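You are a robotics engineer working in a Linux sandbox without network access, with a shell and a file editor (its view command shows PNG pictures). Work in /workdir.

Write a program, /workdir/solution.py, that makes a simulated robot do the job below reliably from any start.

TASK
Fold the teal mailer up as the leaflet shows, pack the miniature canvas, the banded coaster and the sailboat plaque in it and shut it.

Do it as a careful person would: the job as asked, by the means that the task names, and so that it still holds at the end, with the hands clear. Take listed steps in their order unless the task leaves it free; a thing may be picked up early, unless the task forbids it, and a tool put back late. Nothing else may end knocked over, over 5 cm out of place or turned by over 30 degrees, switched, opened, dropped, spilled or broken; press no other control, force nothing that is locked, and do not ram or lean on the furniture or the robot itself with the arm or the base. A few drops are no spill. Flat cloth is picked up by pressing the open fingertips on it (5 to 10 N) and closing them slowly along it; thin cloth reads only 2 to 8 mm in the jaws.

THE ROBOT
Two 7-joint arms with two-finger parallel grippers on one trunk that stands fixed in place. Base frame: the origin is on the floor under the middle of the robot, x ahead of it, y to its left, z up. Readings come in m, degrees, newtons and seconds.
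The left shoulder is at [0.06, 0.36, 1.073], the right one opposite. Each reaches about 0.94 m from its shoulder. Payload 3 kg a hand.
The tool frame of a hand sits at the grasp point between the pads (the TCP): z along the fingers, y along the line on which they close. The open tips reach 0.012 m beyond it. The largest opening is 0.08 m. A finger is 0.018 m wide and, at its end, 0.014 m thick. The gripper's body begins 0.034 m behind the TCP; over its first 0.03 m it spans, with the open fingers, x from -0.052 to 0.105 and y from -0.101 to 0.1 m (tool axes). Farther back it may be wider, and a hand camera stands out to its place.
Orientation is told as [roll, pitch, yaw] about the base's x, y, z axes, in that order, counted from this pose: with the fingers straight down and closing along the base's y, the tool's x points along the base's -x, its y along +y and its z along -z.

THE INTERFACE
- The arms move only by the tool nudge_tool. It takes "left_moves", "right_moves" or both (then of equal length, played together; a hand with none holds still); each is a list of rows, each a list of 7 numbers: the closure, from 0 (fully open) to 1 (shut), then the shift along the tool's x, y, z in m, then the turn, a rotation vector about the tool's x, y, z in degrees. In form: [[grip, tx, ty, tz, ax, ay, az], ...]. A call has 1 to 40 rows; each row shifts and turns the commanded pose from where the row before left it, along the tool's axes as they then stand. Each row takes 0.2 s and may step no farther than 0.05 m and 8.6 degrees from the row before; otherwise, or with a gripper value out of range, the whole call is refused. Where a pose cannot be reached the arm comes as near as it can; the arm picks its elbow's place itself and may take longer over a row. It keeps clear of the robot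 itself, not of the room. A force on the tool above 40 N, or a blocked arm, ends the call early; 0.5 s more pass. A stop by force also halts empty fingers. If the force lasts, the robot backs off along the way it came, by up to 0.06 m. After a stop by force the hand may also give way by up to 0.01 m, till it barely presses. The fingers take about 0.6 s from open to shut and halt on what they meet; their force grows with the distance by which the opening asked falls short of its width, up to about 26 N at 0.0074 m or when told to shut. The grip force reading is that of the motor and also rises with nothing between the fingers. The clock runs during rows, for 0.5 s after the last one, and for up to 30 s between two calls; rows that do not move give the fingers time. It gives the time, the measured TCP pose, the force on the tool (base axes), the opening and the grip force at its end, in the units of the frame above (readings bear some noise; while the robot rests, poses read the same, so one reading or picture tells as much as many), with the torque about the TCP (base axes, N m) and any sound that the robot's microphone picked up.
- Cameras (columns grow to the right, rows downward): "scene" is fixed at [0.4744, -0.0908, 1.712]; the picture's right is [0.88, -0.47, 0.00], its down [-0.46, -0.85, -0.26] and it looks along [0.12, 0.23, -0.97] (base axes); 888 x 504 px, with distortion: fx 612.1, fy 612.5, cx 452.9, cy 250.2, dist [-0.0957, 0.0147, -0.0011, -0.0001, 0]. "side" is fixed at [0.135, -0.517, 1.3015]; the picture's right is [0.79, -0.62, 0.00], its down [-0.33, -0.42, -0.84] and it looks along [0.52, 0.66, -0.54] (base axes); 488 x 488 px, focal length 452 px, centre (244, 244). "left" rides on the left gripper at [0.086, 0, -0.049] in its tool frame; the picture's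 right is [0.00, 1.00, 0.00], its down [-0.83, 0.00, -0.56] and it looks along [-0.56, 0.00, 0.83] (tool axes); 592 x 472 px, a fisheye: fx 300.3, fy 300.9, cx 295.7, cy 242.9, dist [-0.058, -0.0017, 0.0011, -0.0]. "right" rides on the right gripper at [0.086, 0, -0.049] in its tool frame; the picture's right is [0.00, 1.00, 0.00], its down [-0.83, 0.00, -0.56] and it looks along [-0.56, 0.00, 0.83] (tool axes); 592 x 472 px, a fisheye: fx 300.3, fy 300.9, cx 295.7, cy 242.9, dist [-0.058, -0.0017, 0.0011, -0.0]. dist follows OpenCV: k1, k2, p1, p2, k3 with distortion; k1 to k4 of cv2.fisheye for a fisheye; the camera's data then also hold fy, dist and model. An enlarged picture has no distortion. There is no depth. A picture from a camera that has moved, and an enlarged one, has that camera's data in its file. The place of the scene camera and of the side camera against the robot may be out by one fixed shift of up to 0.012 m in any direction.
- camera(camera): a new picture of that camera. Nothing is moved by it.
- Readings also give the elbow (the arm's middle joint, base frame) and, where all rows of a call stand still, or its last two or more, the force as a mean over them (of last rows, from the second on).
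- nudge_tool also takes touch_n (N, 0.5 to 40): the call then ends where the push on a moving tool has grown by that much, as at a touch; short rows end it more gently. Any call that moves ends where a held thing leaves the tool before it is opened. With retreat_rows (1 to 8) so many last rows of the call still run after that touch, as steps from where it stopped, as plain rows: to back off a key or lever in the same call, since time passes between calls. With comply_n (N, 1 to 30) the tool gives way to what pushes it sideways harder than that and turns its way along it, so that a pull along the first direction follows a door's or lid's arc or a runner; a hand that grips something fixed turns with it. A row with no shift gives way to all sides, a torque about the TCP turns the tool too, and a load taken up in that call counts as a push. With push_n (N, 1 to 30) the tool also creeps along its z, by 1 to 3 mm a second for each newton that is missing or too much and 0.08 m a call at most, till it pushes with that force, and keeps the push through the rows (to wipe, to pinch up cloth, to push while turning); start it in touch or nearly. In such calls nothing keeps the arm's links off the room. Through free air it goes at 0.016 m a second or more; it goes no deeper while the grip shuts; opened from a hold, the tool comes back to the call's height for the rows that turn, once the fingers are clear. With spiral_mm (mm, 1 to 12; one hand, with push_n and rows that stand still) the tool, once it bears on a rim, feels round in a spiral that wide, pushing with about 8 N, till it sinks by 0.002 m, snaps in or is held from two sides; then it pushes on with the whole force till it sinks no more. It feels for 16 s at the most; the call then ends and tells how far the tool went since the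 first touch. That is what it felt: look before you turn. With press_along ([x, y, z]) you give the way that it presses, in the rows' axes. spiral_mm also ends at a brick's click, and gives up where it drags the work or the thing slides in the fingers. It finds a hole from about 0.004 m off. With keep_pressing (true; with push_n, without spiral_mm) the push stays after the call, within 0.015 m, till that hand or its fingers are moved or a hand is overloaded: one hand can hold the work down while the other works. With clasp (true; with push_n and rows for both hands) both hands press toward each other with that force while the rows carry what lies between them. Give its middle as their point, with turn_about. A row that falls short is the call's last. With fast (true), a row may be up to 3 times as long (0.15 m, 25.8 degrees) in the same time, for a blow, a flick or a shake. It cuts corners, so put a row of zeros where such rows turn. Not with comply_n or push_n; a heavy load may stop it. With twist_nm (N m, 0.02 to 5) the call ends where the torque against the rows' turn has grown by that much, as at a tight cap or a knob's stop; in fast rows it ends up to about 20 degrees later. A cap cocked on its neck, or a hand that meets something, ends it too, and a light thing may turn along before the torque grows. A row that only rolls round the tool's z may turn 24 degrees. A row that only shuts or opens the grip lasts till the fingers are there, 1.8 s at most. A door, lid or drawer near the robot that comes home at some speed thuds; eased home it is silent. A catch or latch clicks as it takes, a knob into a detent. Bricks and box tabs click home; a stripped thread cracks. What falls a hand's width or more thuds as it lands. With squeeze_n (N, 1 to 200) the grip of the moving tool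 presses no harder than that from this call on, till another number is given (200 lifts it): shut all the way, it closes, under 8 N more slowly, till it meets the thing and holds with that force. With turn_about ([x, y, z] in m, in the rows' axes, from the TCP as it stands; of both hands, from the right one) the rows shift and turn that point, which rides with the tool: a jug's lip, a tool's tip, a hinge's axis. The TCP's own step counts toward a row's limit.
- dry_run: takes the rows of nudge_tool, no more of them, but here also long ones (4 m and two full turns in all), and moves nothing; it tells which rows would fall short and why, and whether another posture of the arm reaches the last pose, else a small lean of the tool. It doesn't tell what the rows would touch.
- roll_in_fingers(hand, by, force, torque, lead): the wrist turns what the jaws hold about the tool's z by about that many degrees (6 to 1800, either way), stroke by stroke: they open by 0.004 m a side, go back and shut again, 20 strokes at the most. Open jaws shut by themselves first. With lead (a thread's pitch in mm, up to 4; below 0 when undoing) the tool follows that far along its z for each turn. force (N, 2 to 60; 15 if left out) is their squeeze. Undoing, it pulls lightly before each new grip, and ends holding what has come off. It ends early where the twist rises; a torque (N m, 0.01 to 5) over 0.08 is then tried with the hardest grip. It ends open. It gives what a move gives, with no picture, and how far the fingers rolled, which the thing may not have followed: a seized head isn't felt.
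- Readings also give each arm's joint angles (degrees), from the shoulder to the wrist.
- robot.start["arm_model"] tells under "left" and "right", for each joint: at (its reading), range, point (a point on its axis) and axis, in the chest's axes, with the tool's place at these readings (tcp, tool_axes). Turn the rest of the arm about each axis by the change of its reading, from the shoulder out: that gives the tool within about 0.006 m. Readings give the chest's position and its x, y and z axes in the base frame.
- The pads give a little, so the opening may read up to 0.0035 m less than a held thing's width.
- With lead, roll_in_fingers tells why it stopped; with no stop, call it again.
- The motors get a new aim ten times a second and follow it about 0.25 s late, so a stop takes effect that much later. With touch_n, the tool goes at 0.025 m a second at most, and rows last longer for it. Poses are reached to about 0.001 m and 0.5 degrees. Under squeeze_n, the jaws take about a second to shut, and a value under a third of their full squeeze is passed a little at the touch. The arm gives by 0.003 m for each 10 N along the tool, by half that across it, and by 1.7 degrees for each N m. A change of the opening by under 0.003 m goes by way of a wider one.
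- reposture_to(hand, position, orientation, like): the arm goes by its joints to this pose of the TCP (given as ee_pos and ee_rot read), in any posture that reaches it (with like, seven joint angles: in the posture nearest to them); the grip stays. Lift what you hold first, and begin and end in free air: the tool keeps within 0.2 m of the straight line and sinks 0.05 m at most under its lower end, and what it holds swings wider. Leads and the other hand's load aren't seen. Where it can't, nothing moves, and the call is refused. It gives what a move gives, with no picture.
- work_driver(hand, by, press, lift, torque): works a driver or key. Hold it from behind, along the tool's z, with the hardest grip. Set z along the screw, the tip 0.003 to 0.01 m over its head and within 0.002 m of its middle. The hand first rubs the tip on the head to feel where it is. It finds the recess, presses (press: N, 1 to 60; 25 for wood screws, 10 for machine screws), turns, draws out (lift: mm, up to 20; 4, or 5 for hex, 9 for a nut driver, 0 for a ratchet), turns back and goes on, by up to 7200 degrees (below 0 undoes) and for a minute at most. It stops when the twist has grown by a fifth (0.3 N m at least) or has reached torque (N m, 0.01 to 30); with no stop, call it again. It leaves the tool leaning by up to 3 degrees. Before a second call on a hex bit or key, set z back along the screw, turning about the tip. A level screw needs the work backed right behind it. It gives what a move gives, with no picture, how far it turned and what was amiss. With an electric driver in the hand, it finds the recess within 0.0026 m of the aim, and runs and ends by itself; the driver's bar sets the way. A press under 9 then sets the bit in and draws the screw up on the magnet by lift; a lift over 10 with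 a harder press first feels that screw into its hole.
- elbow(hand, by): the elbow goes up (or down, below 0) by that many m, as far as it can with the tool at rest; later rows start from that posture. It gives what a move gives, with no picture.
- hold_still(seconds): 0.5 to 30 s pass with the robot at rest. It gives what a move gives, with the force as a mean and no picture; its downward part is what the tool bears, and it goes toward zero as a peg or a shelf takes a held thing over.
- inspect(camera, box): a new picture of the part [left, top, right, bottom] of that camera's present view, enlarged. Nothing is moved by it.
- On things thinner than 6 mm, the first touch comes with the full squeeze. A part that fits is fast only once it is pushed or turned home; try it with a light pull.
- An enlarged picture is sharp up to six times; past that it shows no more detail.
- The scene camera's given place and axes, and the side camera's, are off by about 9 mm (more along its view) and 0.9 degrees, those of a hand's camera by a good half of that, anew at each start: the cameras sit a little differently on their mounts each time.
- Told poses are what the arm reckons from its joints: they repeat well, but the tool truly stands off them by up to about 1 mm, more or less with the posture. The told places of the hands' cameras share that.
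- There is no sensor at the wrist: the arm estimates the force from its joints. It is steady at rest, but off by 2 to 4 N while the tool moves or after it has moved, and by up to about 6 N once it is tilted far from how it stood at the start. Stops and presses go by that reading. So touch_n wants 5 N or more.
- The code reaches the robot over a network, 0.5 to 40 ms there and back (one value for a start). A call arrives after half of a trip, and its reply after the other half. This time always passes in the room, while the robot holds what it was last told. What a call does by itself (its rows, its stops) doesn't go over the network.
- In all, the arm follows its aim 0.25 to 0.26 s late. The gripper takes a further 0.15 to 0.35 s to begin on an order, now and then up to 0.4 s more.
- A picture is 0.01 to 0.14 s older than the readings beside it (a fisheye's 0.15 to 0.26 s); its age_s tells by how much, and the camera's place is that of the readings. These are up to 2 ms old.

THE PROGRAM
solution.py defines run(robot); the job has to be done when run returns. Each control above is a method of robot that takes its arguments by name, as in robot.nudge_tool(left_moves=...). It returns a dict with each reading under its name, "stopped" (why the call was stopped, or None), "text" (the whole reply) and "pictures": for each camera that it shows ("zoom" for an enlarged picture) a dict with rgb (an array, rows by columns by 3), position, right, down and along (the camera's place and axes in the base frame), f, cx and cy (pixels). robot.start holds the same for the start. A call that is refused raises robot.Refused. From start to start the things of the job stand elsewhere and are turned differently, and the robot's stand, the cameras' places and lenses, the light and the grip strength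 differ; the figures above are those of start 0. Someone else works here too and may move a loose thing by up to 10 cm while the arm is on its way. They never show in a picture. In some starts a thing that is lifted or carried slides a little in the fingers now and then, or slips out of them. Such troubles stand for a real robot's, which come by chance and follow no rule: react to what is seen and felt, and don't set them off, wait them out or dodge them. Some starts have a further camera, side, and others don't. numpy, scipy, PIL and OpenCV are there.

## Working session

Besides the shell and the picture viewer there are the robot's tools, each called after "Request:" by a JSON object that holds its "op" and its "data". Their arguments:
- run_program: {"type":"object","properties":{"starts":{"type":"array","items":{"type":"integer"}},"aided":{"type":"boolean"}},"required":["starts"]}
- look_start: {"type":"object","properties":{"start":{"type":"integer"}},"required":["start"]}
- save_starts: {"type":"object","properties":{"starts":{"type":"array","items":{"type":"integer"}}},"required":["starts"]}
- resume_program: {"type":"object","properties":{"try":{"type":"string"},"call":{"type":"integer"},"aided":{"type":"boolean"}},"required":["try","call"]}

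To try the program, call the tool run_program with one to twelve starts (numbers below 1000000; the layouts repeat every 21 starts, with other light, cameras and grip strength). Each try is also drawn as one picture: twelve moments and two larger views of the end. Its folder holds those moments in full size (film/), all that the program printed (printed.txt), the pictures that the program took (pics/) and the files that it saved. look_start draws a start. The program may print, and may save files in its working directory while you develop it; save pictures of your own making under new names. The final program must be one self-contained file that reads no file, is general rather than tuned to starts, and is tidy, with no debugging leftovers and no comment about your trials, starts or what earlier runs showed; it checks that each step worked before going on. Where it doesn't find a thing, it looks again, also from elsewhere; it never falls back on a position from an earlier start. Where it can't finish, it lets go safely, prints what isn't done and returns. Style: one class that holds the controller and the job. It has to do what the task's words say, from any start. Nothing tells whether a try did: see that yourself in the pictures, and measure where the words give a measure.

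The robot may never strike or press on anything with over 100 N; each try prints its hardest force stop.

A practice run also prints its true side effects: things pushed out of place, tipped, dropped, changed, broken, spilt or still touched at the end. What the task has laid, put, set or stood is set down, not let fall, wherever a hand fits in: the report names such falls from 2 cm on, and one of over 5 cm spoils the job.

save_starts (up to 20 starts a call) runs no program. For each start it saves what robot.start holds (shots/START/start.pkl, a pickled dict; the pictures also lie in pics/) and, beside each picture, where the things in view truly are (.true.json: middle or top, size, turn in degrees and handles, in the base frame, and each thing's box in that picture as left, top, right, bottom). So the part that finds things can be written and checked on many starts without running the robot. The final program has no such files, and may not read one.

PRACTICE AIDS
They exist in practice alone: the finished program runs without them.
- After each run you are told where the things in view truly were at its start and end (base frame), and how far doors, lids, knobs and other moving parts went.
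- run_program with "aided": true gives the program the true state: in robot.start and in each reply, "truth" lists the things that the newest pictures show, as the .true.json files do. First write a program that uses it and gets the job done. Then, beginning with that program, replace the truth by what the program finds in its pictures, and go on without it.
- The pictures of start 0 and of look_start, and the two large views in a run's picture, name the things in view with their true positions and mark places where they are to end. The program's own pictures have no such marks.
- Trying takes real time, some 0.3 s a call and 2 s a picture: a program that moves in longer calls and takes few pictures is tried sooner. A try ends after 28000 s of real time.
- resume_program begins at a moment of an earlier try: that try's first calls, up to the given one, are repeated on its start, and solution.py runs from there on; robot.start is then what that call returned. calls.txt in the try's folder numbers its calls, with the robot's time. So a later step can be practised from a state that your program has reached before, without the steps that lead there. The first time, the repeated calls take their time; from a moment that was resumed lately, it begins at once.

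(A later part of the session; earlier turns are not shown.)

```bash
cd /workdir; cat steps.py
```

```text
from core import *
L,R='left','right'
def drag(s,spots,c1,yaw1,force=10):
    c0,y0=s.c.copy(),s.yaw
    def pose(h,t,z):
        p=A(0,0,0,0,-10,15*SIDE[h],0); p[:3]=c0+(c1-c0)*t+spin(y0+(yaw1-y0)*t)@A(*spots[h],z)-axes(p)@A(9,14*SIDE[h],TIP); return p
    s.move({h:pose(h,0,50) for h in spots}); s.move({h:pose(h,0,6) for h in spots},80)
    s.move({h:pose(h,0,2.5) for h in spots},6)
    n=int(abs(yaw1-y0)/4)+2
    s.move({h:[pose(h,0,2.5)]*5+[pose(h,t,2.5) for t in np.linspace(0,1,n)[1:]] for h in spots},50,push_n=force,tag='drag')
    s.move({h:[s.raised(s.where(h),d) for d in (8,70)] for h in spots},tag='up')
def front(s):
    hp=s.pose((52,-28,3),90,(0,-20),80,point=(9,0,TIP))
    B=lambda x,z,lean=-30:s.pose((x,35,z),0,(lean,0),0,(-9,0,TIP))
    s.move({R:s.raised(hp,50),L:B(-135,60)})
    s.press(R,hp,16)
    s.move({L:[B(-130,0),B(-120,-18),B(-103,-18)]},80,tag='under')
    s.move({L:[B(-103,0),B(-98,18),B(-85,34),B(-58,42,-20)]},50,tag='90')
    s.move({L:B(-100,42,-10)},tag='off')
    P=lambda a,gap=0,r=40:s.pose((-56.5-r*cs(a)[0],32,1.5+r*cs(a)[1]),-90,(a-90,0),gap)
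    s.lift(R,80); s.move({R:s.pose((60,-200,120),90,(0,-20),80),L:B(-100,90,0)})
    s.move({L:[P(75,60,80),P(75,60)]})
    s.move({L:P(75)},tag='pinch'); print(s.now['left_gripper_force'])
    s.move({L:[P(90),P(100),P(112)]},30,tag='112',rate=20)
    s.move({L:[P(100),P(92)]},30,tag='92',rate=20)
    s.move({L:P(92,60)},tag='open'); s.cam('side')
    s.note(s.r.hold_still(seconds=10)); s.show('10s')

def wait(s,t): s.note(s.r.hold_still(seconds=t))
def hold_chain(s,k,force=20):
    h=HAND[k]; hp=s.pose((0,178*k,3),-90*k,(0,15*k),80,point=(9,0,TIP))
    s.move({h:s.raised(hp,70)}); s.press(h,hp,force)
def front_crease(s,h=L,y=20):
    C=lambda t,r=46:s.pose((-56.5-r*cs(t)[0]-1.5*cs(t)[1],y,1.5+r*cs(t)[1]-1.5*cs(t)[0]),0,(-15,5*SIDE[h]),0,(-9,0,TIP))
    s.move({h:[s.raised(C(10,65),70),C(10,65),C(15)]},120)
    s.move({h:[C(t) for t in range(30,131,10)]+[C(140)]},80); wait(s,5); s.show('F held',[h])
    s.move({h:[C(120),C(100),C(80),C(60),C(60,100)]},120,tag='F set')
def ear_pose(s,k,e,theta,a,r,rho,yaw,lean,gap=0,back=0,out=0):
    u=A(e*cs(theta)[0],0,cs(theta)[1]); n=A(-e*cs(theta)[1],0,cs(theta)[0]); y=A(0,k,0)
    d=cs(a)[0]*y+cs(a)[1]*n; m=cs(a)[1]*y-cs(a)[0]*n
    w=np.abs(axes(A(0,0,0,yaw,*lean)).T@m)
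    return s.pose(A(56.5*e,90*k,1.5)+rho*u+r*d+m*(1.5+back+w@[9,7 if gap else 14,4]),yaw,lean,gap,(0,k*(gap/2+7) if gap else 0,TIP-4+out))
def front_ear_way(s,k,theta=80):
    E=lambda a,r,**kw:ear_pose(s,k,-1,theta,a,r,32,0,(0,12*k),**kw)
    return [E(0,38,back=12,out=60),E(0,38,back=12)],[E(a,38-a*.04) for a in (0,25,50,75,95,108)]
def back_ear_way(s,k,theta=72):
    E=lambda a,yaw,lx,ly,**kw:ear_pose(s,k,1,theta,a,42-a*.06,37,yaw*k,(lx,ly*k),60,**kw)
    return [E(0,-72,-7,30,back=9,out=60),E(0,-72,-7,30,back=9)],[E(*v) for v in ((0,-72,-7,30),(25,-65,-7,32),(50,-50,-10,32),(75,-42,-8,28),(100,-30,-10,22),(118,-24,-12,18))]
def ears(s,k):
    h=HAND[k]
    a,b=back_ear_way(s,k,s.ang('B')); s.move({h:a},tag='behind'); s.move({h:b},60); wait(s,3); s.show('eB held',[h]); s.cam('side')
    p=b[2]; s.move({h:[b[-2],b[-3],p,p-np.r_[axes(p)[:,2]*60,0,0,0,0]]},100,tag='eB set')
    s.cam('scene'); s.truth_frame()
    a,b=front_ear_way(s,k,s.ang('F')); s.move({h:a}); s.move({h:b},60); wait(s,3); s.show('eF held',[h])
    s.move({h:[b[-2],b[-3],b[-4],s.raised(b[-4],60)]},100,tag='eF set')
def rolled(s,p,k,roll):
    """pose p carried along as side k of the tray is rolled up"""
    Q=spin(s.yaw)@turn([roll*k,0,0])@spin(-s.yaw); o=s.world((0,-93*k,0)); y,lx,ly=swing(Q@axes(p))
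    return A(*(o+Q@(p[:3]-o)),p[3]+(y-p[3]+180)%360-180,lx,ly,p[6])
def grip_front(s,k,lean=0,gap=0,r=45):
    return s.pose((-56.5+r*cs(lean)[1],64*k,1.5+r*cs(lean)[0]),-90*k,(lean,17*k),gap,(0,0,0))
def side_poses(s,k):
    pad=lambda y,z,lean=44,gap=80:s.pose((0,y*k,z),0,(-6*(lean<20),lean*k),gap,(0,k*gap/2,TIP))
    lead=lambda y,z,lean=30,gap=50:s.pose((0,y*k,z),0,(0,lean*k),gap,(0,-k*(gap/2+14),TIP))
    arc=lambda a,lean,r=106:pad(93.3+r*cs(a)[0]+2*cs(a)[1],1.5+r*cs(a)[1]-2*cs(a)[0],lean)
    return dict(near=[(pad(235,30),10),(pad(226,-22),10),(pad(209,-22),10)],
      up=[(pad(209,-6),10),(pad(206,20),7),(pad(199,40),3),(pad(188,56,48),0),(pad(172,57,54),0),(arc(39,55,85),0),(arc(55,55,77),0),(arc(72,52,71),0),(arc(92,50,66),0)],
      back=[(arc(70,50,72),0),(arc(48,55,84),0),(arc(36,55,90),0),(arc(36,50,140),0),(arc(52,35,160),0),(lead(170,135),0),(lead(205,110),0),(lead(200,68),0)],
      fold=[(lead(160,80),0),(lead(125,92),0),(lead(95,96),0),(lead(68,88),0),(lead(48,70,30,42),0)],
      over=[(pad(96,43,15,40),0),(pad(96,42,5,38),0)],
      fork=[(pad(96,34,0,32),0),(pad(96,26,0,24),0),(pad(96,24,0,17),0)],shut=[(s.pose((0,90*k,24),0,(0,0),0),0)])
def side(s,k):
    h,o=HAND[k],HAND[-k]; W=side_poses(s,k); f=s.ang('F')-90; G=grip_front(s,-k,f)
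    s.move({o:[grip_front(s,-k,f,50,110),grip_front(s,-k,f,50)],h:[s.raised(rolled(s,W['near'][0][0],k,10),20)]*2}); s.move({o:grip_front(s,-k,f)},tag='pinch')
    s.move({o:[G,rolled(s,G,k,10)]},60,tag='rolled')
    for n,w in W.items():
        for p,roll in w:
            p=rolled(s,p,k,roll); g=rolled(s,G,k,roll)
            s.move({h:[p,p],o:[g,g]},80); s.show(n,[h])
            if n in ('over','fork'): s.cam(h)
        s.cam(h)
    s.move({h:s.where(h)+A(0,0,0,0,0,0,30)},tag='open'); s.lift(h,70,'up'); s.cam(h); s.show('end')
def base_pose(s,k): return s.pose((94,68*k,3),-90*k,(0,22*k),80,point=(9,0,TIP))
def front_wall(s,k=-1,over=3.5):
    h,o=HAND[k],HAND[-k]
    B=lambda x,z,side=0:s.pose((x,45*k,z),-90*k,(-14,side*k),80,(0,-40*k,TIP))
    C=lambda t,r=48:B(-56.5-r*cs(t)[0]-1.5*cs(t)[1],1.5+r*cs(t)[1]-1.5*cs(t)[0],5)
    edge=280 if s.c[0]<450 else 380; dx=edge-25-(s.c[0]-114.5); hp=base_pose(s,-k)
    s.move({o:s.raised(hp,50)}); s.press(o,hp,8)
    p=s.where(o); down=list(axes(p).T@A(0,0,-1))
    s.move({o:[p]*4+[p+A(dx,0,0,0,0,0,0)]},40,push_n=8,press_along=down,tag='drag'); s.move({o:[s.where(o)]*6},push_n=16,press_along=down,keep_pressing=True)
    s.cam('scene'); s.truth_frame()
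    s.move({h:[B(-124,60),B(-124,5)]}); s.move({h:B(-122,-8)},30,tag='down')
    arc=lambda t:B(-56.5-58*cs(t)[0]-1.5*cs(t)[1]+2+over*max(0,1-t/70),58*cs(t)[1]+1.5-1.5*cs(t)[0]-8,t/20)
    s.move({h:arc(0)},20,tag='on'); w=s.where(h)
    s.move({h:[w+arc(10)-arc(0)]+[arc(t) for t in range(20,101,10)]+[C(t) for t in (115,130,140,146)]},60); wait(s,5); s.cam(h); s.show('F held',[h])
    s.move({h:[C(120),C(100),C(80),C(60)]},120); s.cam(h); s.show('F set',[h])
def back_wall(s,k=-1):
    h,o=HAND[k],HAND[-k]
    def P(th,lean,gap=0,r=44,y=62,d=113.1): return s.pose((56.6-d*cs(th)[0]+r*cs(lean)[1],y*k,1.5+d*cs(th)[1]+r*cs(lean)[0]),-90*k,(lean,14*k),gap,(0,0,0))
    s.move({h:P(0,-12,60)}); s.move({h:P(0,-12)},tag='pinch'); s.move({h:P(0,0)})
    s.lift(o,90); s.c[0]=min(s.c[0],470); s.move({h:P(0,0)},60,tag='pull')
    hp=s.pose((196,-98*k,3),180*k,(8,-12*k),0,point=(9,14*k,TIP)); s.move({o:[s.pose((170,-130*k,100),135*k,(5,-15*k)),s.raised(hp,60)]},tag='over'); s.press(o,hp,16)
    lean=lambda th:max(0,(th-70)*.3)
    s.move({h:[P(t,lean(t),d=114) for t in range(10,141,10)]},80); wait(s,5); s.cam(h); s.cam(o); s.show('B held')
    s.move({h:[P(t,lean(t),d=114) for t in range(130,89,-10)]},100)
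    s.move({o:[s.raised(s.where(o),10),s.pose((215,-140*k,70),180*k,(8,-12*k)),s.pose((190,-330*k,200),130*k,(0,-10*k))]})
    s.move({h:[P(t,-t*(90-t)/90,d=115) for t in range(80,-1,-10)]},80); s.cam(h); s.cam('scene'); s.show('down')
def ear_grip(s,k,theta,a=90,gap=0,out=0,lean=18,side=10):
    u=A(cs(theta)[0],0,cs(theta)[1]); n=A(-cs(theta)[1],0,cs(theta)[0])
    at=A(56.6,90*k,1.5)+43*u+31*(cs(a)[0]*A(0,k,0)+cs(a)[1]*n)
    return s.pose(at,(a-90)*k,(90-theta-lean,side*k),gap,(0,0,out))
def recrease(s,k=-1):
    h=HAND[k]
    def P(lean,gap=0,r=44): return s.pose((-56.5+r*cs(lean)[1],62*k,2.5+r*cs(lean)[0]),-90*k,(lean,14*k),gap,(0,0,0))
    s.c[0]=460 if s.c[0]<400 else 540; s.c[1]=140; s.yaw=0
    s.move({h:[s.raised(s.where(h),4),s.raised(P(0),3),P(0)]},80); hold_chain(s,-k,25)
    C=lambda t,r=48:s.pose((-56.5-r*cs(t)[0]-1.5*cs(t)[1],-22*k,1.5+r*cs(t)[1]-1.5*cs(t)[0]),-90*k,(-22,8*k),50,(0,-25*k,TIP))
    s.move({h:[P(-22),P(-22,50)]}); s.cam(h); s.show('open',[h])
    s.move({h:[C(25,52)+A(0,0,8,0,0,0,0),C(40,52)]}); s.move({h:[C(t,54-t*.06) for t in (60,75,90,105,120,132,142)]},100); s.show('arc',[h])
    s.move({h:[s.where(h)]*25},push_n=10,press_along=list(axes(s.where(h)).T@spin(s.yaw)@A(.5,0,-.87))); s.cam(h); s.show('F held',[h])
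    s.move({h:[C(130),C(110),C(90),C(70),s.raised(C(70),60)]},120); s.cam(h); s.show('F set',[h])
def ear_top(s,k,theta,a,up=0,d=41):
    u=A(cs(theta)[0],0,cs(theta)[1]); n=A(-cs(theta)[1],0,cs(theta)[0])
    at=A(56.6,90*k,1.5+up)+(54.4-(d-27)*.51)*u+d*(cs(a)[0]*A(0,k,0)+cs(a)[1]*n)
    return s.pose(at,0,(-20,24*k),0,(0,0,TIP))
def side2(s,k):
    h,o=HAND[k],HAND[-k]; W=side_poses(s,k); f=s.ang('F')-90; G=grip_front(s,-k,f)
    s.move({o:[grip_front(s,-k,f,50,110),grip_front(s,-k,f,50)],h:[s.raised(rolled(s,W['near'][0][0],k,10),20)]*2}); s.move({o:grip_front(s,-k,f)},tag='pinch')
    G=grip_front(s,-k,0); s.move({o:[G,rolled(s,G,k,10)]},60,tag='rolled')
    for n in ('near','up','back','fold','over'):
        s.joints=False
        for p,roll in W[n]: s.move({h:[rolled(s,p,k,roll)],o:[rolled(s,G,k,roll)]},80); s.cam(h); s.show(n,[h])
def hold_front(s,k,lean=0,gap=0,r=46,y=58):
    return s.pose((-56.5+r*cs(lean)[1],y*k,1.5+r*cs(lean)[0]),-90*k,(lean,15*k),gap,(0,0,0))
def chain_pose(s,k,a,phi,gap=0,out=0,r=48):
    y,z=A(93.3,1.5)+58*cs(a)+6.8*cs((a+phi)/2)+(r+out)*cs(phi)
    return s.pose((0,y*k,z),0,(0,(90-phi)*k),gap,(0,0,0))
def raise_chain(s,k,roll=16):
    h,o=HAND[k],HAND[-k]; f=s.ang('F')-90; G=hold_front(s,-k); C=lambda *a,**kw:chain_pose(s,k,*a,**kw)
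    s.move({o:[hold_front(s,-k,f,50,110),hold_front(s,-k,f,50)],h:[s.raised(rolled(s,C(0,16,60,45),k,roll),30)]*2}); s.move({o:hold_front(s,-k,f)},tag='pinch')
    s.move({o:[G,rolled(s,G,k,roll)]},60,tag='rolled')
    s.move({h:[rolled(s,C(0,16,60,d),k,roll) for d in (45,0)]},80); s.cam(h); s.show('at',[h])
    s.move({h:rolled(s,C(0,16),k,roll)}); s.cam(h); s.show('pinch',[h]); s.joints=False
    for a,phi,ro in ((15,38,9),(30,55,0),(50,72,0),(70,85,0),(88,92,0)):
        s.move({h:rolled(s,C(a,phi),k,ro),o:rolled(s,G,k,ro)},60)
    wait(s,3); s.cam(h); s.show('raised'); s.joints=True
    s.move({h:[C(88,92,8),C(80,85,10),C(70,75,14),C(55,62,40),C(45,55,50,5),C(45,55,50,45)]},60); s.cam(h); s.show('free')
def push_over(s,k):
    h=HAND[k]; lead=lambda y,z,lean=30,gap=50:s.pose((0,y*k,z),0,(-6,lean*k),gap,(0,-k*(gap/2+14),TIP))
    pad=lambda y,z,lean,gap:s.pose((0,y*k,z),0,(-6,lean*k),gap,(0,k*gap/2,TIP))
    s.move({h:[lead(215,105),lead(200,58)]}); s.joints=False
    for p in (lead(165,68),lead(130,84),lead(95,92),lead(68,86),lead(48,70,30,42),pad(96,42,9,38)): s.move({h:p},60); s.cam(h); s.show('over',[h])
def ear_top(s,k,e,theta,a,up=0,d=41):
    u=A(e*cs(theta)[0],0,cs(theta)[1]); n=A(-e*cs(theta)[1],0,cs(theta)[0])
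    at=A(56.6*e,90*k,1.5+up)+(54.4-(d-27)*.51)*u+d*(cs(a)[0]*A(0,k,0)+cs(a)[1]*n)
    return s.pose(at,0,(-14-13*e,22*k),0,(0,0,TIP))
def hold_ear(s,k,e=1,force=8,d=41,up=50):
    h=HAND[k]; w='FB'[e>0]; th,a=s.ang(w),s.ang('e'+'RL'[k>0]+w); T=lambda t,up=0:ear_top(s,k,e,t,a,up,d)
    s.move({h:[T(th,up),T(th,8)]},100); s.move({h:T(th,-8)},8,touch_n=5); s.cam(h); s.show('touch',[h])
    w=s.where(h); down=list(axes(w).T@A(0,0,-1))
    s.move({h:[w]*3+[w+T(t)-T(th) for t in np.linspace(th,90,6)[1:]]+[w+T(90)-T(th)]*4},25,push_n=force,press_along=down,keep_pressing=True); s.cam(h); s.cam('scene'); s.show('upright',[h])
def fork(s,k):
    h=HAND[k]; pad=lambda y,z,lean,gap:s.pose((0,y*k,z),0,(-5,lean*k),gap,(0,k*gap/2,TIP)); P=lambda z,gap:s.pose((0,90*k,z),0,(-3,0),gap)
    s.move({h:[pad(96,34,4,32),pad(96,28,0,24),pad(96,24,0,17),P(21,12.5),P(21,12.5)]},25,tag='fork')
    s.move({h:[P(21,0)]*5},squeeze_n=200); s.cam(h); s.show('clamp',[h])
def latch(s,k):
    h=HAND[k]; P=lambda z,gap:s.pose((0,90*k,z),0,(-3,0),gap)
    s.move({h:[s.where(h)]*8},squeeze_n=7)
    for f in (18,26,30):
        r=s.move({h:[s.where(h)]*15},push_n=f,tag='push'); s.cam(h); print(r[h+'_gripper_force'],[s.ang('RL'[k>0]+x) for x in 'oti'])
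    s.move({h:[P(19,24)]*2},squeeze_n=200); s.lift(h,70); s.cam(h); s.show('up',[h])
def raise_chain(s,k,roll=16):
    h,o=HAND[k],HAND[-k]; f=s.ang('F')-90; G=hold_front(s,-k); C=lambda *a,**kw:chain_pose(s,k,*a,**kw)
    near=s.raised(rolled(s,C(0,16,60,45),k,roll),30)
    if s.gap[o]: s.move({o:[hold_front(s,-k,f,50,110),hold_front(s,-k,f,50)],h:[near]*2}); s.move({o:hold_front(s,-k,f)},tag='pinch')
    else: s.move({h:near})
    s.move({o:[G,rolled(s,G,k,roll)]},60,tag='rolled')
    s.move({h:[rolled(s,C(0,16,60,d),k,roll) for d in (45,0)]},80)
    s.move({h:rolled(s,C(0,16),k,roll)}); s.cam(h); s.show('pinch',[h])
    W=((15,38,9),(30,55,0),(50,72,0),(70,85,0),(88,92,0))
    s.move({h:[rolled(s,C(a,phi),k,ro) for a,phi,ro in W],o:[rolled(s,G,k,ro) for a,phi,ro in W]},60)
    wait(s,3); s.cam(h); s.show('raised')
    for p in (C(70,75),C(55,58),C(55,58,40),C(50,55,50,45)): s.move({h:p},60); s.cam(h); s.show('free',[h])
def latch(s,k):
    h=HAND[k]
    s.move({h:[s.where(h)]*6},squeeze_n=7)
    for f in (22,26,30):
        r=s.move({h:[s.where(h)]*15},push_n=f); s.cam(h); s.show('push',[h]); print('click' in r['text'])
        if 'click' in r['text']: break
    p=s.where(h); p[6]=30; s.move({h:[s.raised(p,3)]*2},squeeze_n=200); s.lift(h,70); s.cam(h); s.show('up',[h])
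def shift(s,k,x,y,yaw=0):
    h=HAND[k]
    s.move({h:[hold_front(s,k,0,40,120),hold_front(s,k,0,40)]}); s.move({h:hold_front(s,k)}); s.c[:2]=x,y; s.yaw=yaw; s.move({h:hold_front(s,k)},80)
    s.move({h:[hold_front(s,k,0,40)]*2+[hold_front(s,k,0,40,130)]}); s.cam('scene'); s.truth_frame()
def pack(s,name,width,turn_,x,y,low=3):
    h=R; t=s.th[name]; yaw=0 if turn_ is None else (t['yaw']+turn_+90)%180-90
    P=lambda z,gap:A(t['centre'][0]*1000,t['centre'][1]*1000,TABLE+TIP+z,yaw,0,0,gap)
    s.move({h:[P(110,80)]}); s.cam(h); t=s.th[name]; s.move({h:[P(30,80),P(low,80)]}); s.move({h:P(low,0)},tag='grip'); s.move({h:P(32,0)}); wait(s,1); s.show('lifted',[h])
    k=np.sign(y); Q=lambda z,gap=0,lean=12,dy=0:s.pose((x,y+dy,z),0,(0,-lean*k),gap,(0,0,TIP+low))
    z0=3.5+width/2*np.sin(np.radians(12))
    s.move({h:[s.pose((-20,-270,32),0),s.pose((-20,-190,32),0),s.pose((-20,-160,76),0),s.pose((min(x,0),y,76),0)]}); s.move({h:[Q(60,0,6,-3*k),Q(30,0,12,-3*k),Q(z0+3),Q(z0)]},60,tag='down')
    s.move({h:[Q(z0,width+8)]*3},tag='open'); s.move({h:[Q(30,width+8,12,-4*k),Q(75,width+8,6,-6*k)]}); s.cam(h); t=s.th[name]; print(name,s.local(np.array(t['centre'])*1000),t['yaw']-s.yaw,t['tilt'])
    if turn_ is None:
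        s.move({h:[s.pose((x-42,y,40),0,(0,-12*k)),s.pose((x-42,y,12),0,(0,-12*k))]}); s.move({h:s.pose((21-36,y,12),0,(0,-12*k))},40,tag='pushed'); s.move({h:[s.pose((-22,y,14),0,(0,-12*k)),s.pose((-22,y,85),0)]})
        s.cam(h); print(s.local(np.array(s.th[name]['centre'])*1000))
    s.move({h:[s.pose((-25,y,90),0,(0,0),80),s.pose((-40,-280,110),0,(0,0),80)]})
def turned(s,p,at,by):
    Q=turn(spin(s.yaw)@by); o=s.world(at); y,lx,ly=swing(Q@axes(p))
    return A(*(o+Q@(p[:3]-o)),p[3]+(y-p[3]+180)%360-180,lx,ly,p[6])
def lid_point(th,u,v,y,B=88):
    x,z=A(56.6,1.5)+58*cs(B)+u*cs(90+th)+v*cs(180+th); return A(x,y,z)
def wing_pinch(s,k,w,gap=0,out=0,th=-3.5,B=84):
    p=s.pose(lid_point(th,74,0,114*k,B),-90*k,(0,35*k),gap,(0,0,out))
    return turned(s,turned(s,p,lid_point(th,74,0,82*k,B),A(0,0,w*k)),lid_point(th,74,0,0,B),A(0,-th,0))
def wing_push(s,k,w,th=0,v=49,u=78,off=0):
    return s.pose(lid_point(th,u,v*cs(w)[1],k*(83.5+v*cs(w)[0]+off)),-90*k,(0,50*k),0,(-9,0,TIP))
def both(f): return {HAND[k]:f(k) for k in (1,-1)}
def wings(s):
    s.move(both(lambda k:[wing_pinch(s,k,0,50,70),wing_pinch(s,k,0,50)]),tag='at')
    s.move(both(lambda k:wing_pinch(s,k,0))); s.cam(L); s.cam(R); s.show('pinch')
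    s.move(both(lambda k:[wing_pinch(s,k,w) for w in (15,30,42,52)]),60); s.cam(L); s.cam(R); s.show('bent')
    s.move(both(lambda k:[wing_pinch(s,k,38),wing_pinch(s,k,24),wing_pinch(s,k,24,30),wing_pinch(s,k,24,30,45)]),60); s.cam(L); s.cam(R); s.cam('scene'); s.show('free')
    s.move(both(lambda k:[wing_push(s,k,22,-3,off=22)]*2)); s.joints=False
    for w,v in ((30,49),(50,46),(70,40),(90,36),(102,34)): s.move(both(lambda k:wing_push(s,k,w,0,v)),50); s.cam(L); s.cam(R); s.show('in')
    for th in (15,30,45,54): s.move(both(lambda k:wing_push(s,k,102,th,34)),50); s.cam(L); s.cam(R); s.show('lid')
    s.move(both(lambda k:[wing_push(s,k,102,54,34,off=15),s.raised(wing_push(s,k,102,54,34,off=80),60)]),60); s.cam(L); s.cam(R); s.cam('scene'); s.show('off')
def wing_push(s,k,w,th=0,v=49,u=78,off=0,B=84):
    return s.pose(lid_point(th,u,v*cs(w)[1],k*(83.5+49*cs(w)[0]*(w<90)+v*cs(w)[0]*(w>90)+off),B),-90*k,(0,50*k),0,(-9,0,TIP))
def wings_in(s):
    s.move(both(lambda k:[wing_push(s,k,22,-3.5,40,off=14)]*2)); s.joints=False
    for w,v in ((30,42),(50,42),(70,40),(90,38),(102,36)): s.move(both(lambda k:wing_push(s,k,w,-3.5,v)),50); s.cam(L); s.cam(R); s.show('in')
    for th in (15,30,45,54): s.move(both(lambda k:wing_push(s,k,102,th,36,B=88)),50); s.cam(L); s.cam(R); s.show('lid')
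    s.move(both(lambda k:[wing_push(s,k,102,54,36,off=15,B=88),s.raised(wing_push(s,k,102,54,36,off=80,B=88),60)]),60); s.cam(L); s.cam(R); s.cam('scene'); s.show('off')
def wing_clamp(s,k,y,v,gap,th=-3.5,B=84,u=70):
    """v: where the front pad stands ahead of the lid"""
    return s.pose(lid_point(th,u,v-gap/2,y*k,B),-90*k,(0,68*k),gap,(0,0,TIP))
def wings_crease(s):
    W=lambda *a:both(lambda k:wing_clamp(s,k,*a))
    s.move(both(lambda k:[wing_clamp(s,k,150,9,48)]*2),tag='at'); s.joints=False
    for a in ((130,10,48),(118,25,48),(102,36,48),(86,39,48),(72,36,42),(60,31,36),(50,27,31)): s.move(W(*a),50); s.cam(L); s.cam(R); s.show('in')
    s.joints=True
    s.move(both(lambda k:[wing_clamp(s,k,50,8,20)*A(1,1,1,1,1,1,0)]*10),50); s.cam(L); s.cam(R); s.show('clamp')
    s.move(both(lambda k:[wing_clamp(s,k,52,33,40),wing_clamp(s,k,70,38,48),wing_clamp(s,k,130,38,48)]),60); s.cam(L); s.cam(R); s.cam('scene'); s.show('off')
def wings_crease(s):
    W=lambda *w:both(lambda k:[wing_clamp(s,k,*a) for a in w])
    s.move(W((150,9,48)),tag='at'); s.joints=False
    s.move(W((130,10,48),(118,25,48),(102,36,48),(86,39,48),(72,36,42),(60,31,36),(50,27,31)),50,tag='in')
    s.move(both(lambda k:[wing_clamp(s,k,50,8,20)*A(1,1,1,1,1,1,0)]*8),50); s.cam(L); s.cam(R); s.show('clamp')
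    s.move(W((52,30,40),(56,60,70),(56,60,70),(130,60,70)),60); s.cam(L); s.cam(R); s.cam('scene'); s.show('off')
def wings(s):
    s.move(both(lambda k:[wing_pinch(s,k,0,50,70),wing_pinch(s,k,0,50)]),tag='at')
    s.move(both(lambda k:wing_pinch(s,k,0)))
    s.move(both(lambda k:[wing_pinch(s,k,w) for w in (15,30,42,52)]),60); s.cam(L); s.cam(R); s.show('bent')
    s.move(both(lambda k:[wing_pinch(s,k,38),wing_pinch(s,k,24),wing_pinch(s,k,24,30),wing_pinch(s,k,24,30,45)]),60); s.cam(L); s.cam(R); s.cam('scene'); s.show('free'); s.truth_frame()
def tuck(s,h=L,th=-3.5,B=84):
    k=SIDE[h]; P=lambda t,gap=0,r=38:s.pose(lid_point(th,109.4+r*cs(t)[0],r*cs(t)[1],0,B),-90*k,(-t-th,0),gap,(0,0,0))
    s.move({h:[P(0,50,100),P(0,50)]},tag='at'); s.move({h:P(0)}); s.move({h:[P(t) for t in (15,30,45,56)]},60); s.cam(h); s.show('bent',[h])
    s.move({h:[P(40),P(26),P(26,30),P(26,30,85)]},60); s.cam(h); s.cam('scene'); s.show('free',[h]); s.truth_frame()
    C=lambda u,v,gap:s.pose(lid_point(th,109.4+u,v-gap/2,0,B),-90*k,(-10,0),gap)
    s.move({h:C(62,12,48)})
    for a in ((48,13,48),(36,27,48),(20,38,48),(4,41,48),(-10,37,42),(-22,31,36),(-33,27,31)): s.move({h:C(*a)},50); s.cam(h); s.cam('scene'); s.show('in',[h])
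    s.move({h:[C(-35,8,20)*A(1,1,1,1,1,1,0)]*8},50); s.cam(h); s.show('clamp',[h])
    s.move({h:[C(-32,30,40),C(-28,63,72),C(-28,63,72),C(50,63,72)]},60); s.cam(h); s.cam('scene'); s.show('off',[h]); s.truth_frame()
def tuck(s,h=L,th=-3.5,B=84,y=-15):
    k=SIDE[h]; o=HAND[-k]; P=lambda t,gap=0,r=38:s.pose(lid_point(th,109.4+r*cs(t)[0],r*cs(t)[1],y*k,B),-90*k,(-t-th,0),gap,(0,0,0))
    G=lambda gap=0,out=0:s.pose(lid_point(th,72,0,-110*k,B),90*k,(-th,-55*k),gap,(0,0,out))
    s.move({h:[P(0,50,100),P(0,50)],o:[G(50,70),G(50)]},tag='at'); s.move({h:P(0),o:G()}); s.move({h:[P(t) for t in (15,30,45,60)]},60); s.cam(h); s.cam(o); s.show('bent'); s.joints=False
    s.move({h:[P(42),P(28),P(28,30),P(28,30,85)]},60); s.cam(h); s.cam('scene'); s.show('free')
    C=lambda u,v,gap:s.pose(lid_point(th,109.4+u,v-gap/2,y*k,B),-90*k,(-10,0),gap)
    s.move({h:C(62,14,48)})
    for a in ((46,15,48),(36,27,48),(20,38,48),(4,41,48),(-10,37,42),(-22,31,36),(-33,27,31)): s.move({h:C(*a)},50); s.cam(h); s.cam(o); s.show('in')
    s.move({h:[C(-35,8,20)*A(1,1,1,1,1,1,0)]*8},50); s.cam(h); s.show('clamp',[h])
    s.move({h:[C(-32,30,40),C(-28,63,72),C(-28,63,72),C(50,63,72)]},60); s.cam(h); s.cam('scene'); s.show('off',[h])
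    s.move({o:[G(40),G(40,60)]}); s.cam(o); s.cam('scene'); s.show('off',[h]); s.truth_frame()
def corner(s,h,th,t,gap=40,B=85,up=0):
    lam=20-.6*th; a,b=-cs(90+th),cs(90+th+t); O=lid_point(th,109.4,0,0,B)[::2]-1.5*(a+b)/abs(a[0]*b[1]-a[1]*b[0])
    dt,dl=np.linalg.solve(np.c_[b,-a],gap*cs(180-lam)); x,z=O+(dt*b+dl*a)/2
    return s.pose((x,0,z+up),-90*SIDE[h],(lam,0),gap)
def shut(s,h=L):
    k=SIDE[h]; s.joints=True
    s.move({h:[corner(s,h,-7,100,40,up=70),corner(s,h,-7,100,40,up=2)]},tag='above')
    for th,t in ((0,100),(8,105),(15,108),(30,108),(45,108),(58,110),(64,110),(71,108)): s.move({h:corner(s,h,th,t)},50); s.cam(h); s.cam('scene'); s.show('lid',[h]); s.joints=False
    P=lambda th,lean:s.pose(lid_point(th,74,-1.5,0,86),-90*k,(lean,0),70,(0,35*k,TIP))
    for th in (72,80,86): s.move({h:P(th,-15)},30); s.cam(h); s.show('down',[h])
    r=s.move({h:P(93,-15)},10,touch_n=15); s.cam(h); s.show('down',[h]); wait(s,3)
    s.lift(h,70); s.cam(h); s.cam('scene'); s.show('off',[h]); wait(s,10); s.cam(h); s.cam('scene'); s.show('later',[h])
def shut(s,h=L):
    k=SIDE[h]; s.joints=False
    s.move({h:[corner(s,h,-7,100,40,up=70),corner(s,h,-7,100,40,up=2)]},tag='above'); c=s.c.copy()
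    for th,t,dx in ((0,100,0),(8,105,0),(15,108,-3),(30,110,-8),(45,112,-12),(58,114,-14),(64,114,-14),(71,112,-14)):
        s.c=c+spin(s.yaw)@A(dx,0,0); s.move({h:corner(s,h,th,t)},50); s.cam(h); s.show('lid',[h])
    P=lambda th,lean:s.pose(lid_point(th,74,-1.5,0,86),-90*k,(lean,0),60,(0,30*k,TIP))
    for th,lean in ((73,-8),(80,3),(85,8)): s.move({h:P(th,lean)},30); s.cam(h); s.show('down',[h])
    r=s.move({h:P(95,8)},10,touch_n=20); s.cam(h); s.show('down',[h]); print(r['text'][-200:]); wait(s,3); s.cam(h); s.show('held',[h])
    s.lift(h,70); s.cam(h); s.cam('scene'); s.show('off',[h]); wait(s,10); s.cam(h); s.cam('scene'); s.show('later',[h])
def finish(s,h=L):
    k=SIDE[h]; o=HAND[-k]; s.joints=False; th=-3.5; B=84
    W=lambda *w:both(lambda k:[wing_clamp(s,k,*a,u=66) for a in w]); Wk=lambda k,*w:{HAND[k]:[wing_clamp(s,k,*a,u=66) for a in w]}
    s.move(W((150,13,0),(150,13,0)),tag='at')
    s.move(W((131,13,0),(118,26,0),(102,35,0),(88,38,0)),50); s.cam(L); s.cam(R); s.show('in')
    s.move(W((88,35,44),(88,35,44)),50); s.cam(L); s.cam(R); s.show('opened')
    s.move(W((72,34,41),(60,31,36),(50,27,31)),50); s.cam(L); s.cam(R); s.show('in')
    s.move(both(lambda k:[wing_clamp(s,k,50,4.5,6,u=66)*A(1,1,1,1,1,1,0)]*8),50); s.cam(L); s.cam(R); s.show('clamp')
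    free=((52,30,40),(56,60,70),(56,60,70),(130,60,70))
    s.move(Wk(k,*free),60); s.cam(h); s.show('off')
    def T(t,r,edge,lam=15): return s.pose(lid_point(th,109.4+r*cs(t)[0]+1.5*cs(t)[1],r*cs(t)[1]-1.5*cs(t)[0],0,B),-90*k,(lam,0),40,(0,-k*(20+edge),TIP))
    s.move({h:[s.pose((40,190*k,210),-90*k,(0,45*k),40),s.pose((85,110*k,255),-90*k,(10,15*k),40),s.raised(T(-15,46,14),35),T(-12,44,14)]},tag='behind')
    for a in ((10,44,14),(35,45,14),(55,45,14),(75,46,14),(90,35,0),(100,38,0)): s.move({h:T(*a)},60); s.cam(h); s.show('tuck')
    s.move({h:corner(s,h,th,106,B=B)},30); s.cam(h); s.show('V')
    s.move(Wk(-k,*free),60); s.move({o:s.pose((0,-260*k,180),90*k,(0,-45*k),70)}); s.cam(h); s.cam(o); s.show('off')
    for th,t in ((8,106),(15,106),(30,106),(45,106),(58,108),(64,108),(71,106)):
        s.move({h:corner(s,h,th,t,B=88)},50); s.cam(h); s.cam(o); s.show('lid',[h])
    P=lambda th,lean:s.pose(lid_point(th,74,-1.5,0,88),-90*k,(lean,0),60,(0,30*k,TIP))
    for th,lean in ((73,-8),(80,3),(85,8)): s.move({h:P(th,lean)},30); s.cam(h); s.show('down',[h])
    r=s.move({h:P(95,8)},10,touch_n=15); s.cam(h); s.show('down',[h]); print('click' in r['text']); wait(s,5); s.cam(h); s.show('held',[h])
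    s.lift(h,70); s.cam(h); s.cam('scene'); s.show('off',[h]); wait(s,20); s.cam(h); s.cam('scene'); s.show('later',[h])
def finish(s,h=L,u=70):
    k=SIDE[h]; o=HAND[-k]; s.joints=False; th=-3.5; B=84
    W=lambda *w:both(lambda k:[wing_clamp(s,k,*a,u=u) for a in w]); Wk=lambda k,*w:{HAND[k]:[wing_clamp(s,k,*a,u=u) for a in w]}
    s.move(W((150,9,58),(150,9,58)),tag='at')
    for a in ((130,10,58),(118,25,58),(102,35,58),(86,37,58),(71,35,58),(70,27,38),(60,28,34),(50,27,30)): s.move(W(a),50); s.cam(L); s.cam(R); s.show('in')
    s.move(both(lambda k:[wing_clamp(s,k,50,4.5,6,u=u)*A(1,1,1,1,1,1,0)]*8),50); s.cam(L); s.cam(R); s.show('clamp')
    free=((52,30,40),(56,60,70),(56,60,70),(130,60,70))
    s.move(Wk(k,*free),60); s.cam(h); s.show('off')
    def T(t,r,edge,lam=15): return s.pose(lid_point(th,109.4+r*cs(t)[0]+1.5*cs(t)[1],r*cs(t)[1]-1.5*cs(t)[0],0,B),-90*k,(lam,0),40,(0,-k*(20+edge),TIP))
    s.move({h:[s.pose((40,190*k,210),-90*k,(0,45*k),40),s.pose((85,110*k,255),-90*k,(10,15*k),40),s.raised(T(-15,46,14),35),T(-12,44,14)]},tag='behind')
    s.move({h:[T(*a) for a in ((10,44,14),(35,45,14),(55,45,14),(75,46,14),(90,35,0),(100,38,0))]},60); s.cam(h); s.show('tuck')
    s.move({h:corner(s,h,th,106,B=B)},30); s.cam(h); s.show('V')
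    s.move(Wk(-k,*free),60); s.move({o:s.pose((0,-260*k,180),90*k,(0,-45*k),70)}); s.cam(h); s.cam(o); s.show('off')
    for th,t in ((8,106),(15,106),(30,106),(45,106),(58,108),(64,108),(71,106)):
        s.move({h:corner(s,h,th,t,B=88)},50); s.cam(h); s.cam(o); s.show('lid',[h])
    P=lambda th,lean:s.pose(lid_point(th,74,-1.5,0,88),-90*k,(lean,0),60,(0,30*k,TIP))
    for th,lean in ((73,-8),(80,3),(85,8)): s.move({h:P(th,lean)},30); s.cam(h); s.show('down',[h])
    r=s.move({h:P(95,8)},10,touch_n=15); s.cam(h); s.show('down',[h]); print('click' in r['text']); wait(s,5); s.cam(h); s.show('held',[h])
    s.lift(h,70); s.cam(h); s.cam('scene'); s.show('off',[h]); wait(s,20); s.cam(h); s.cam('scene'); s.show('later',[h])
```

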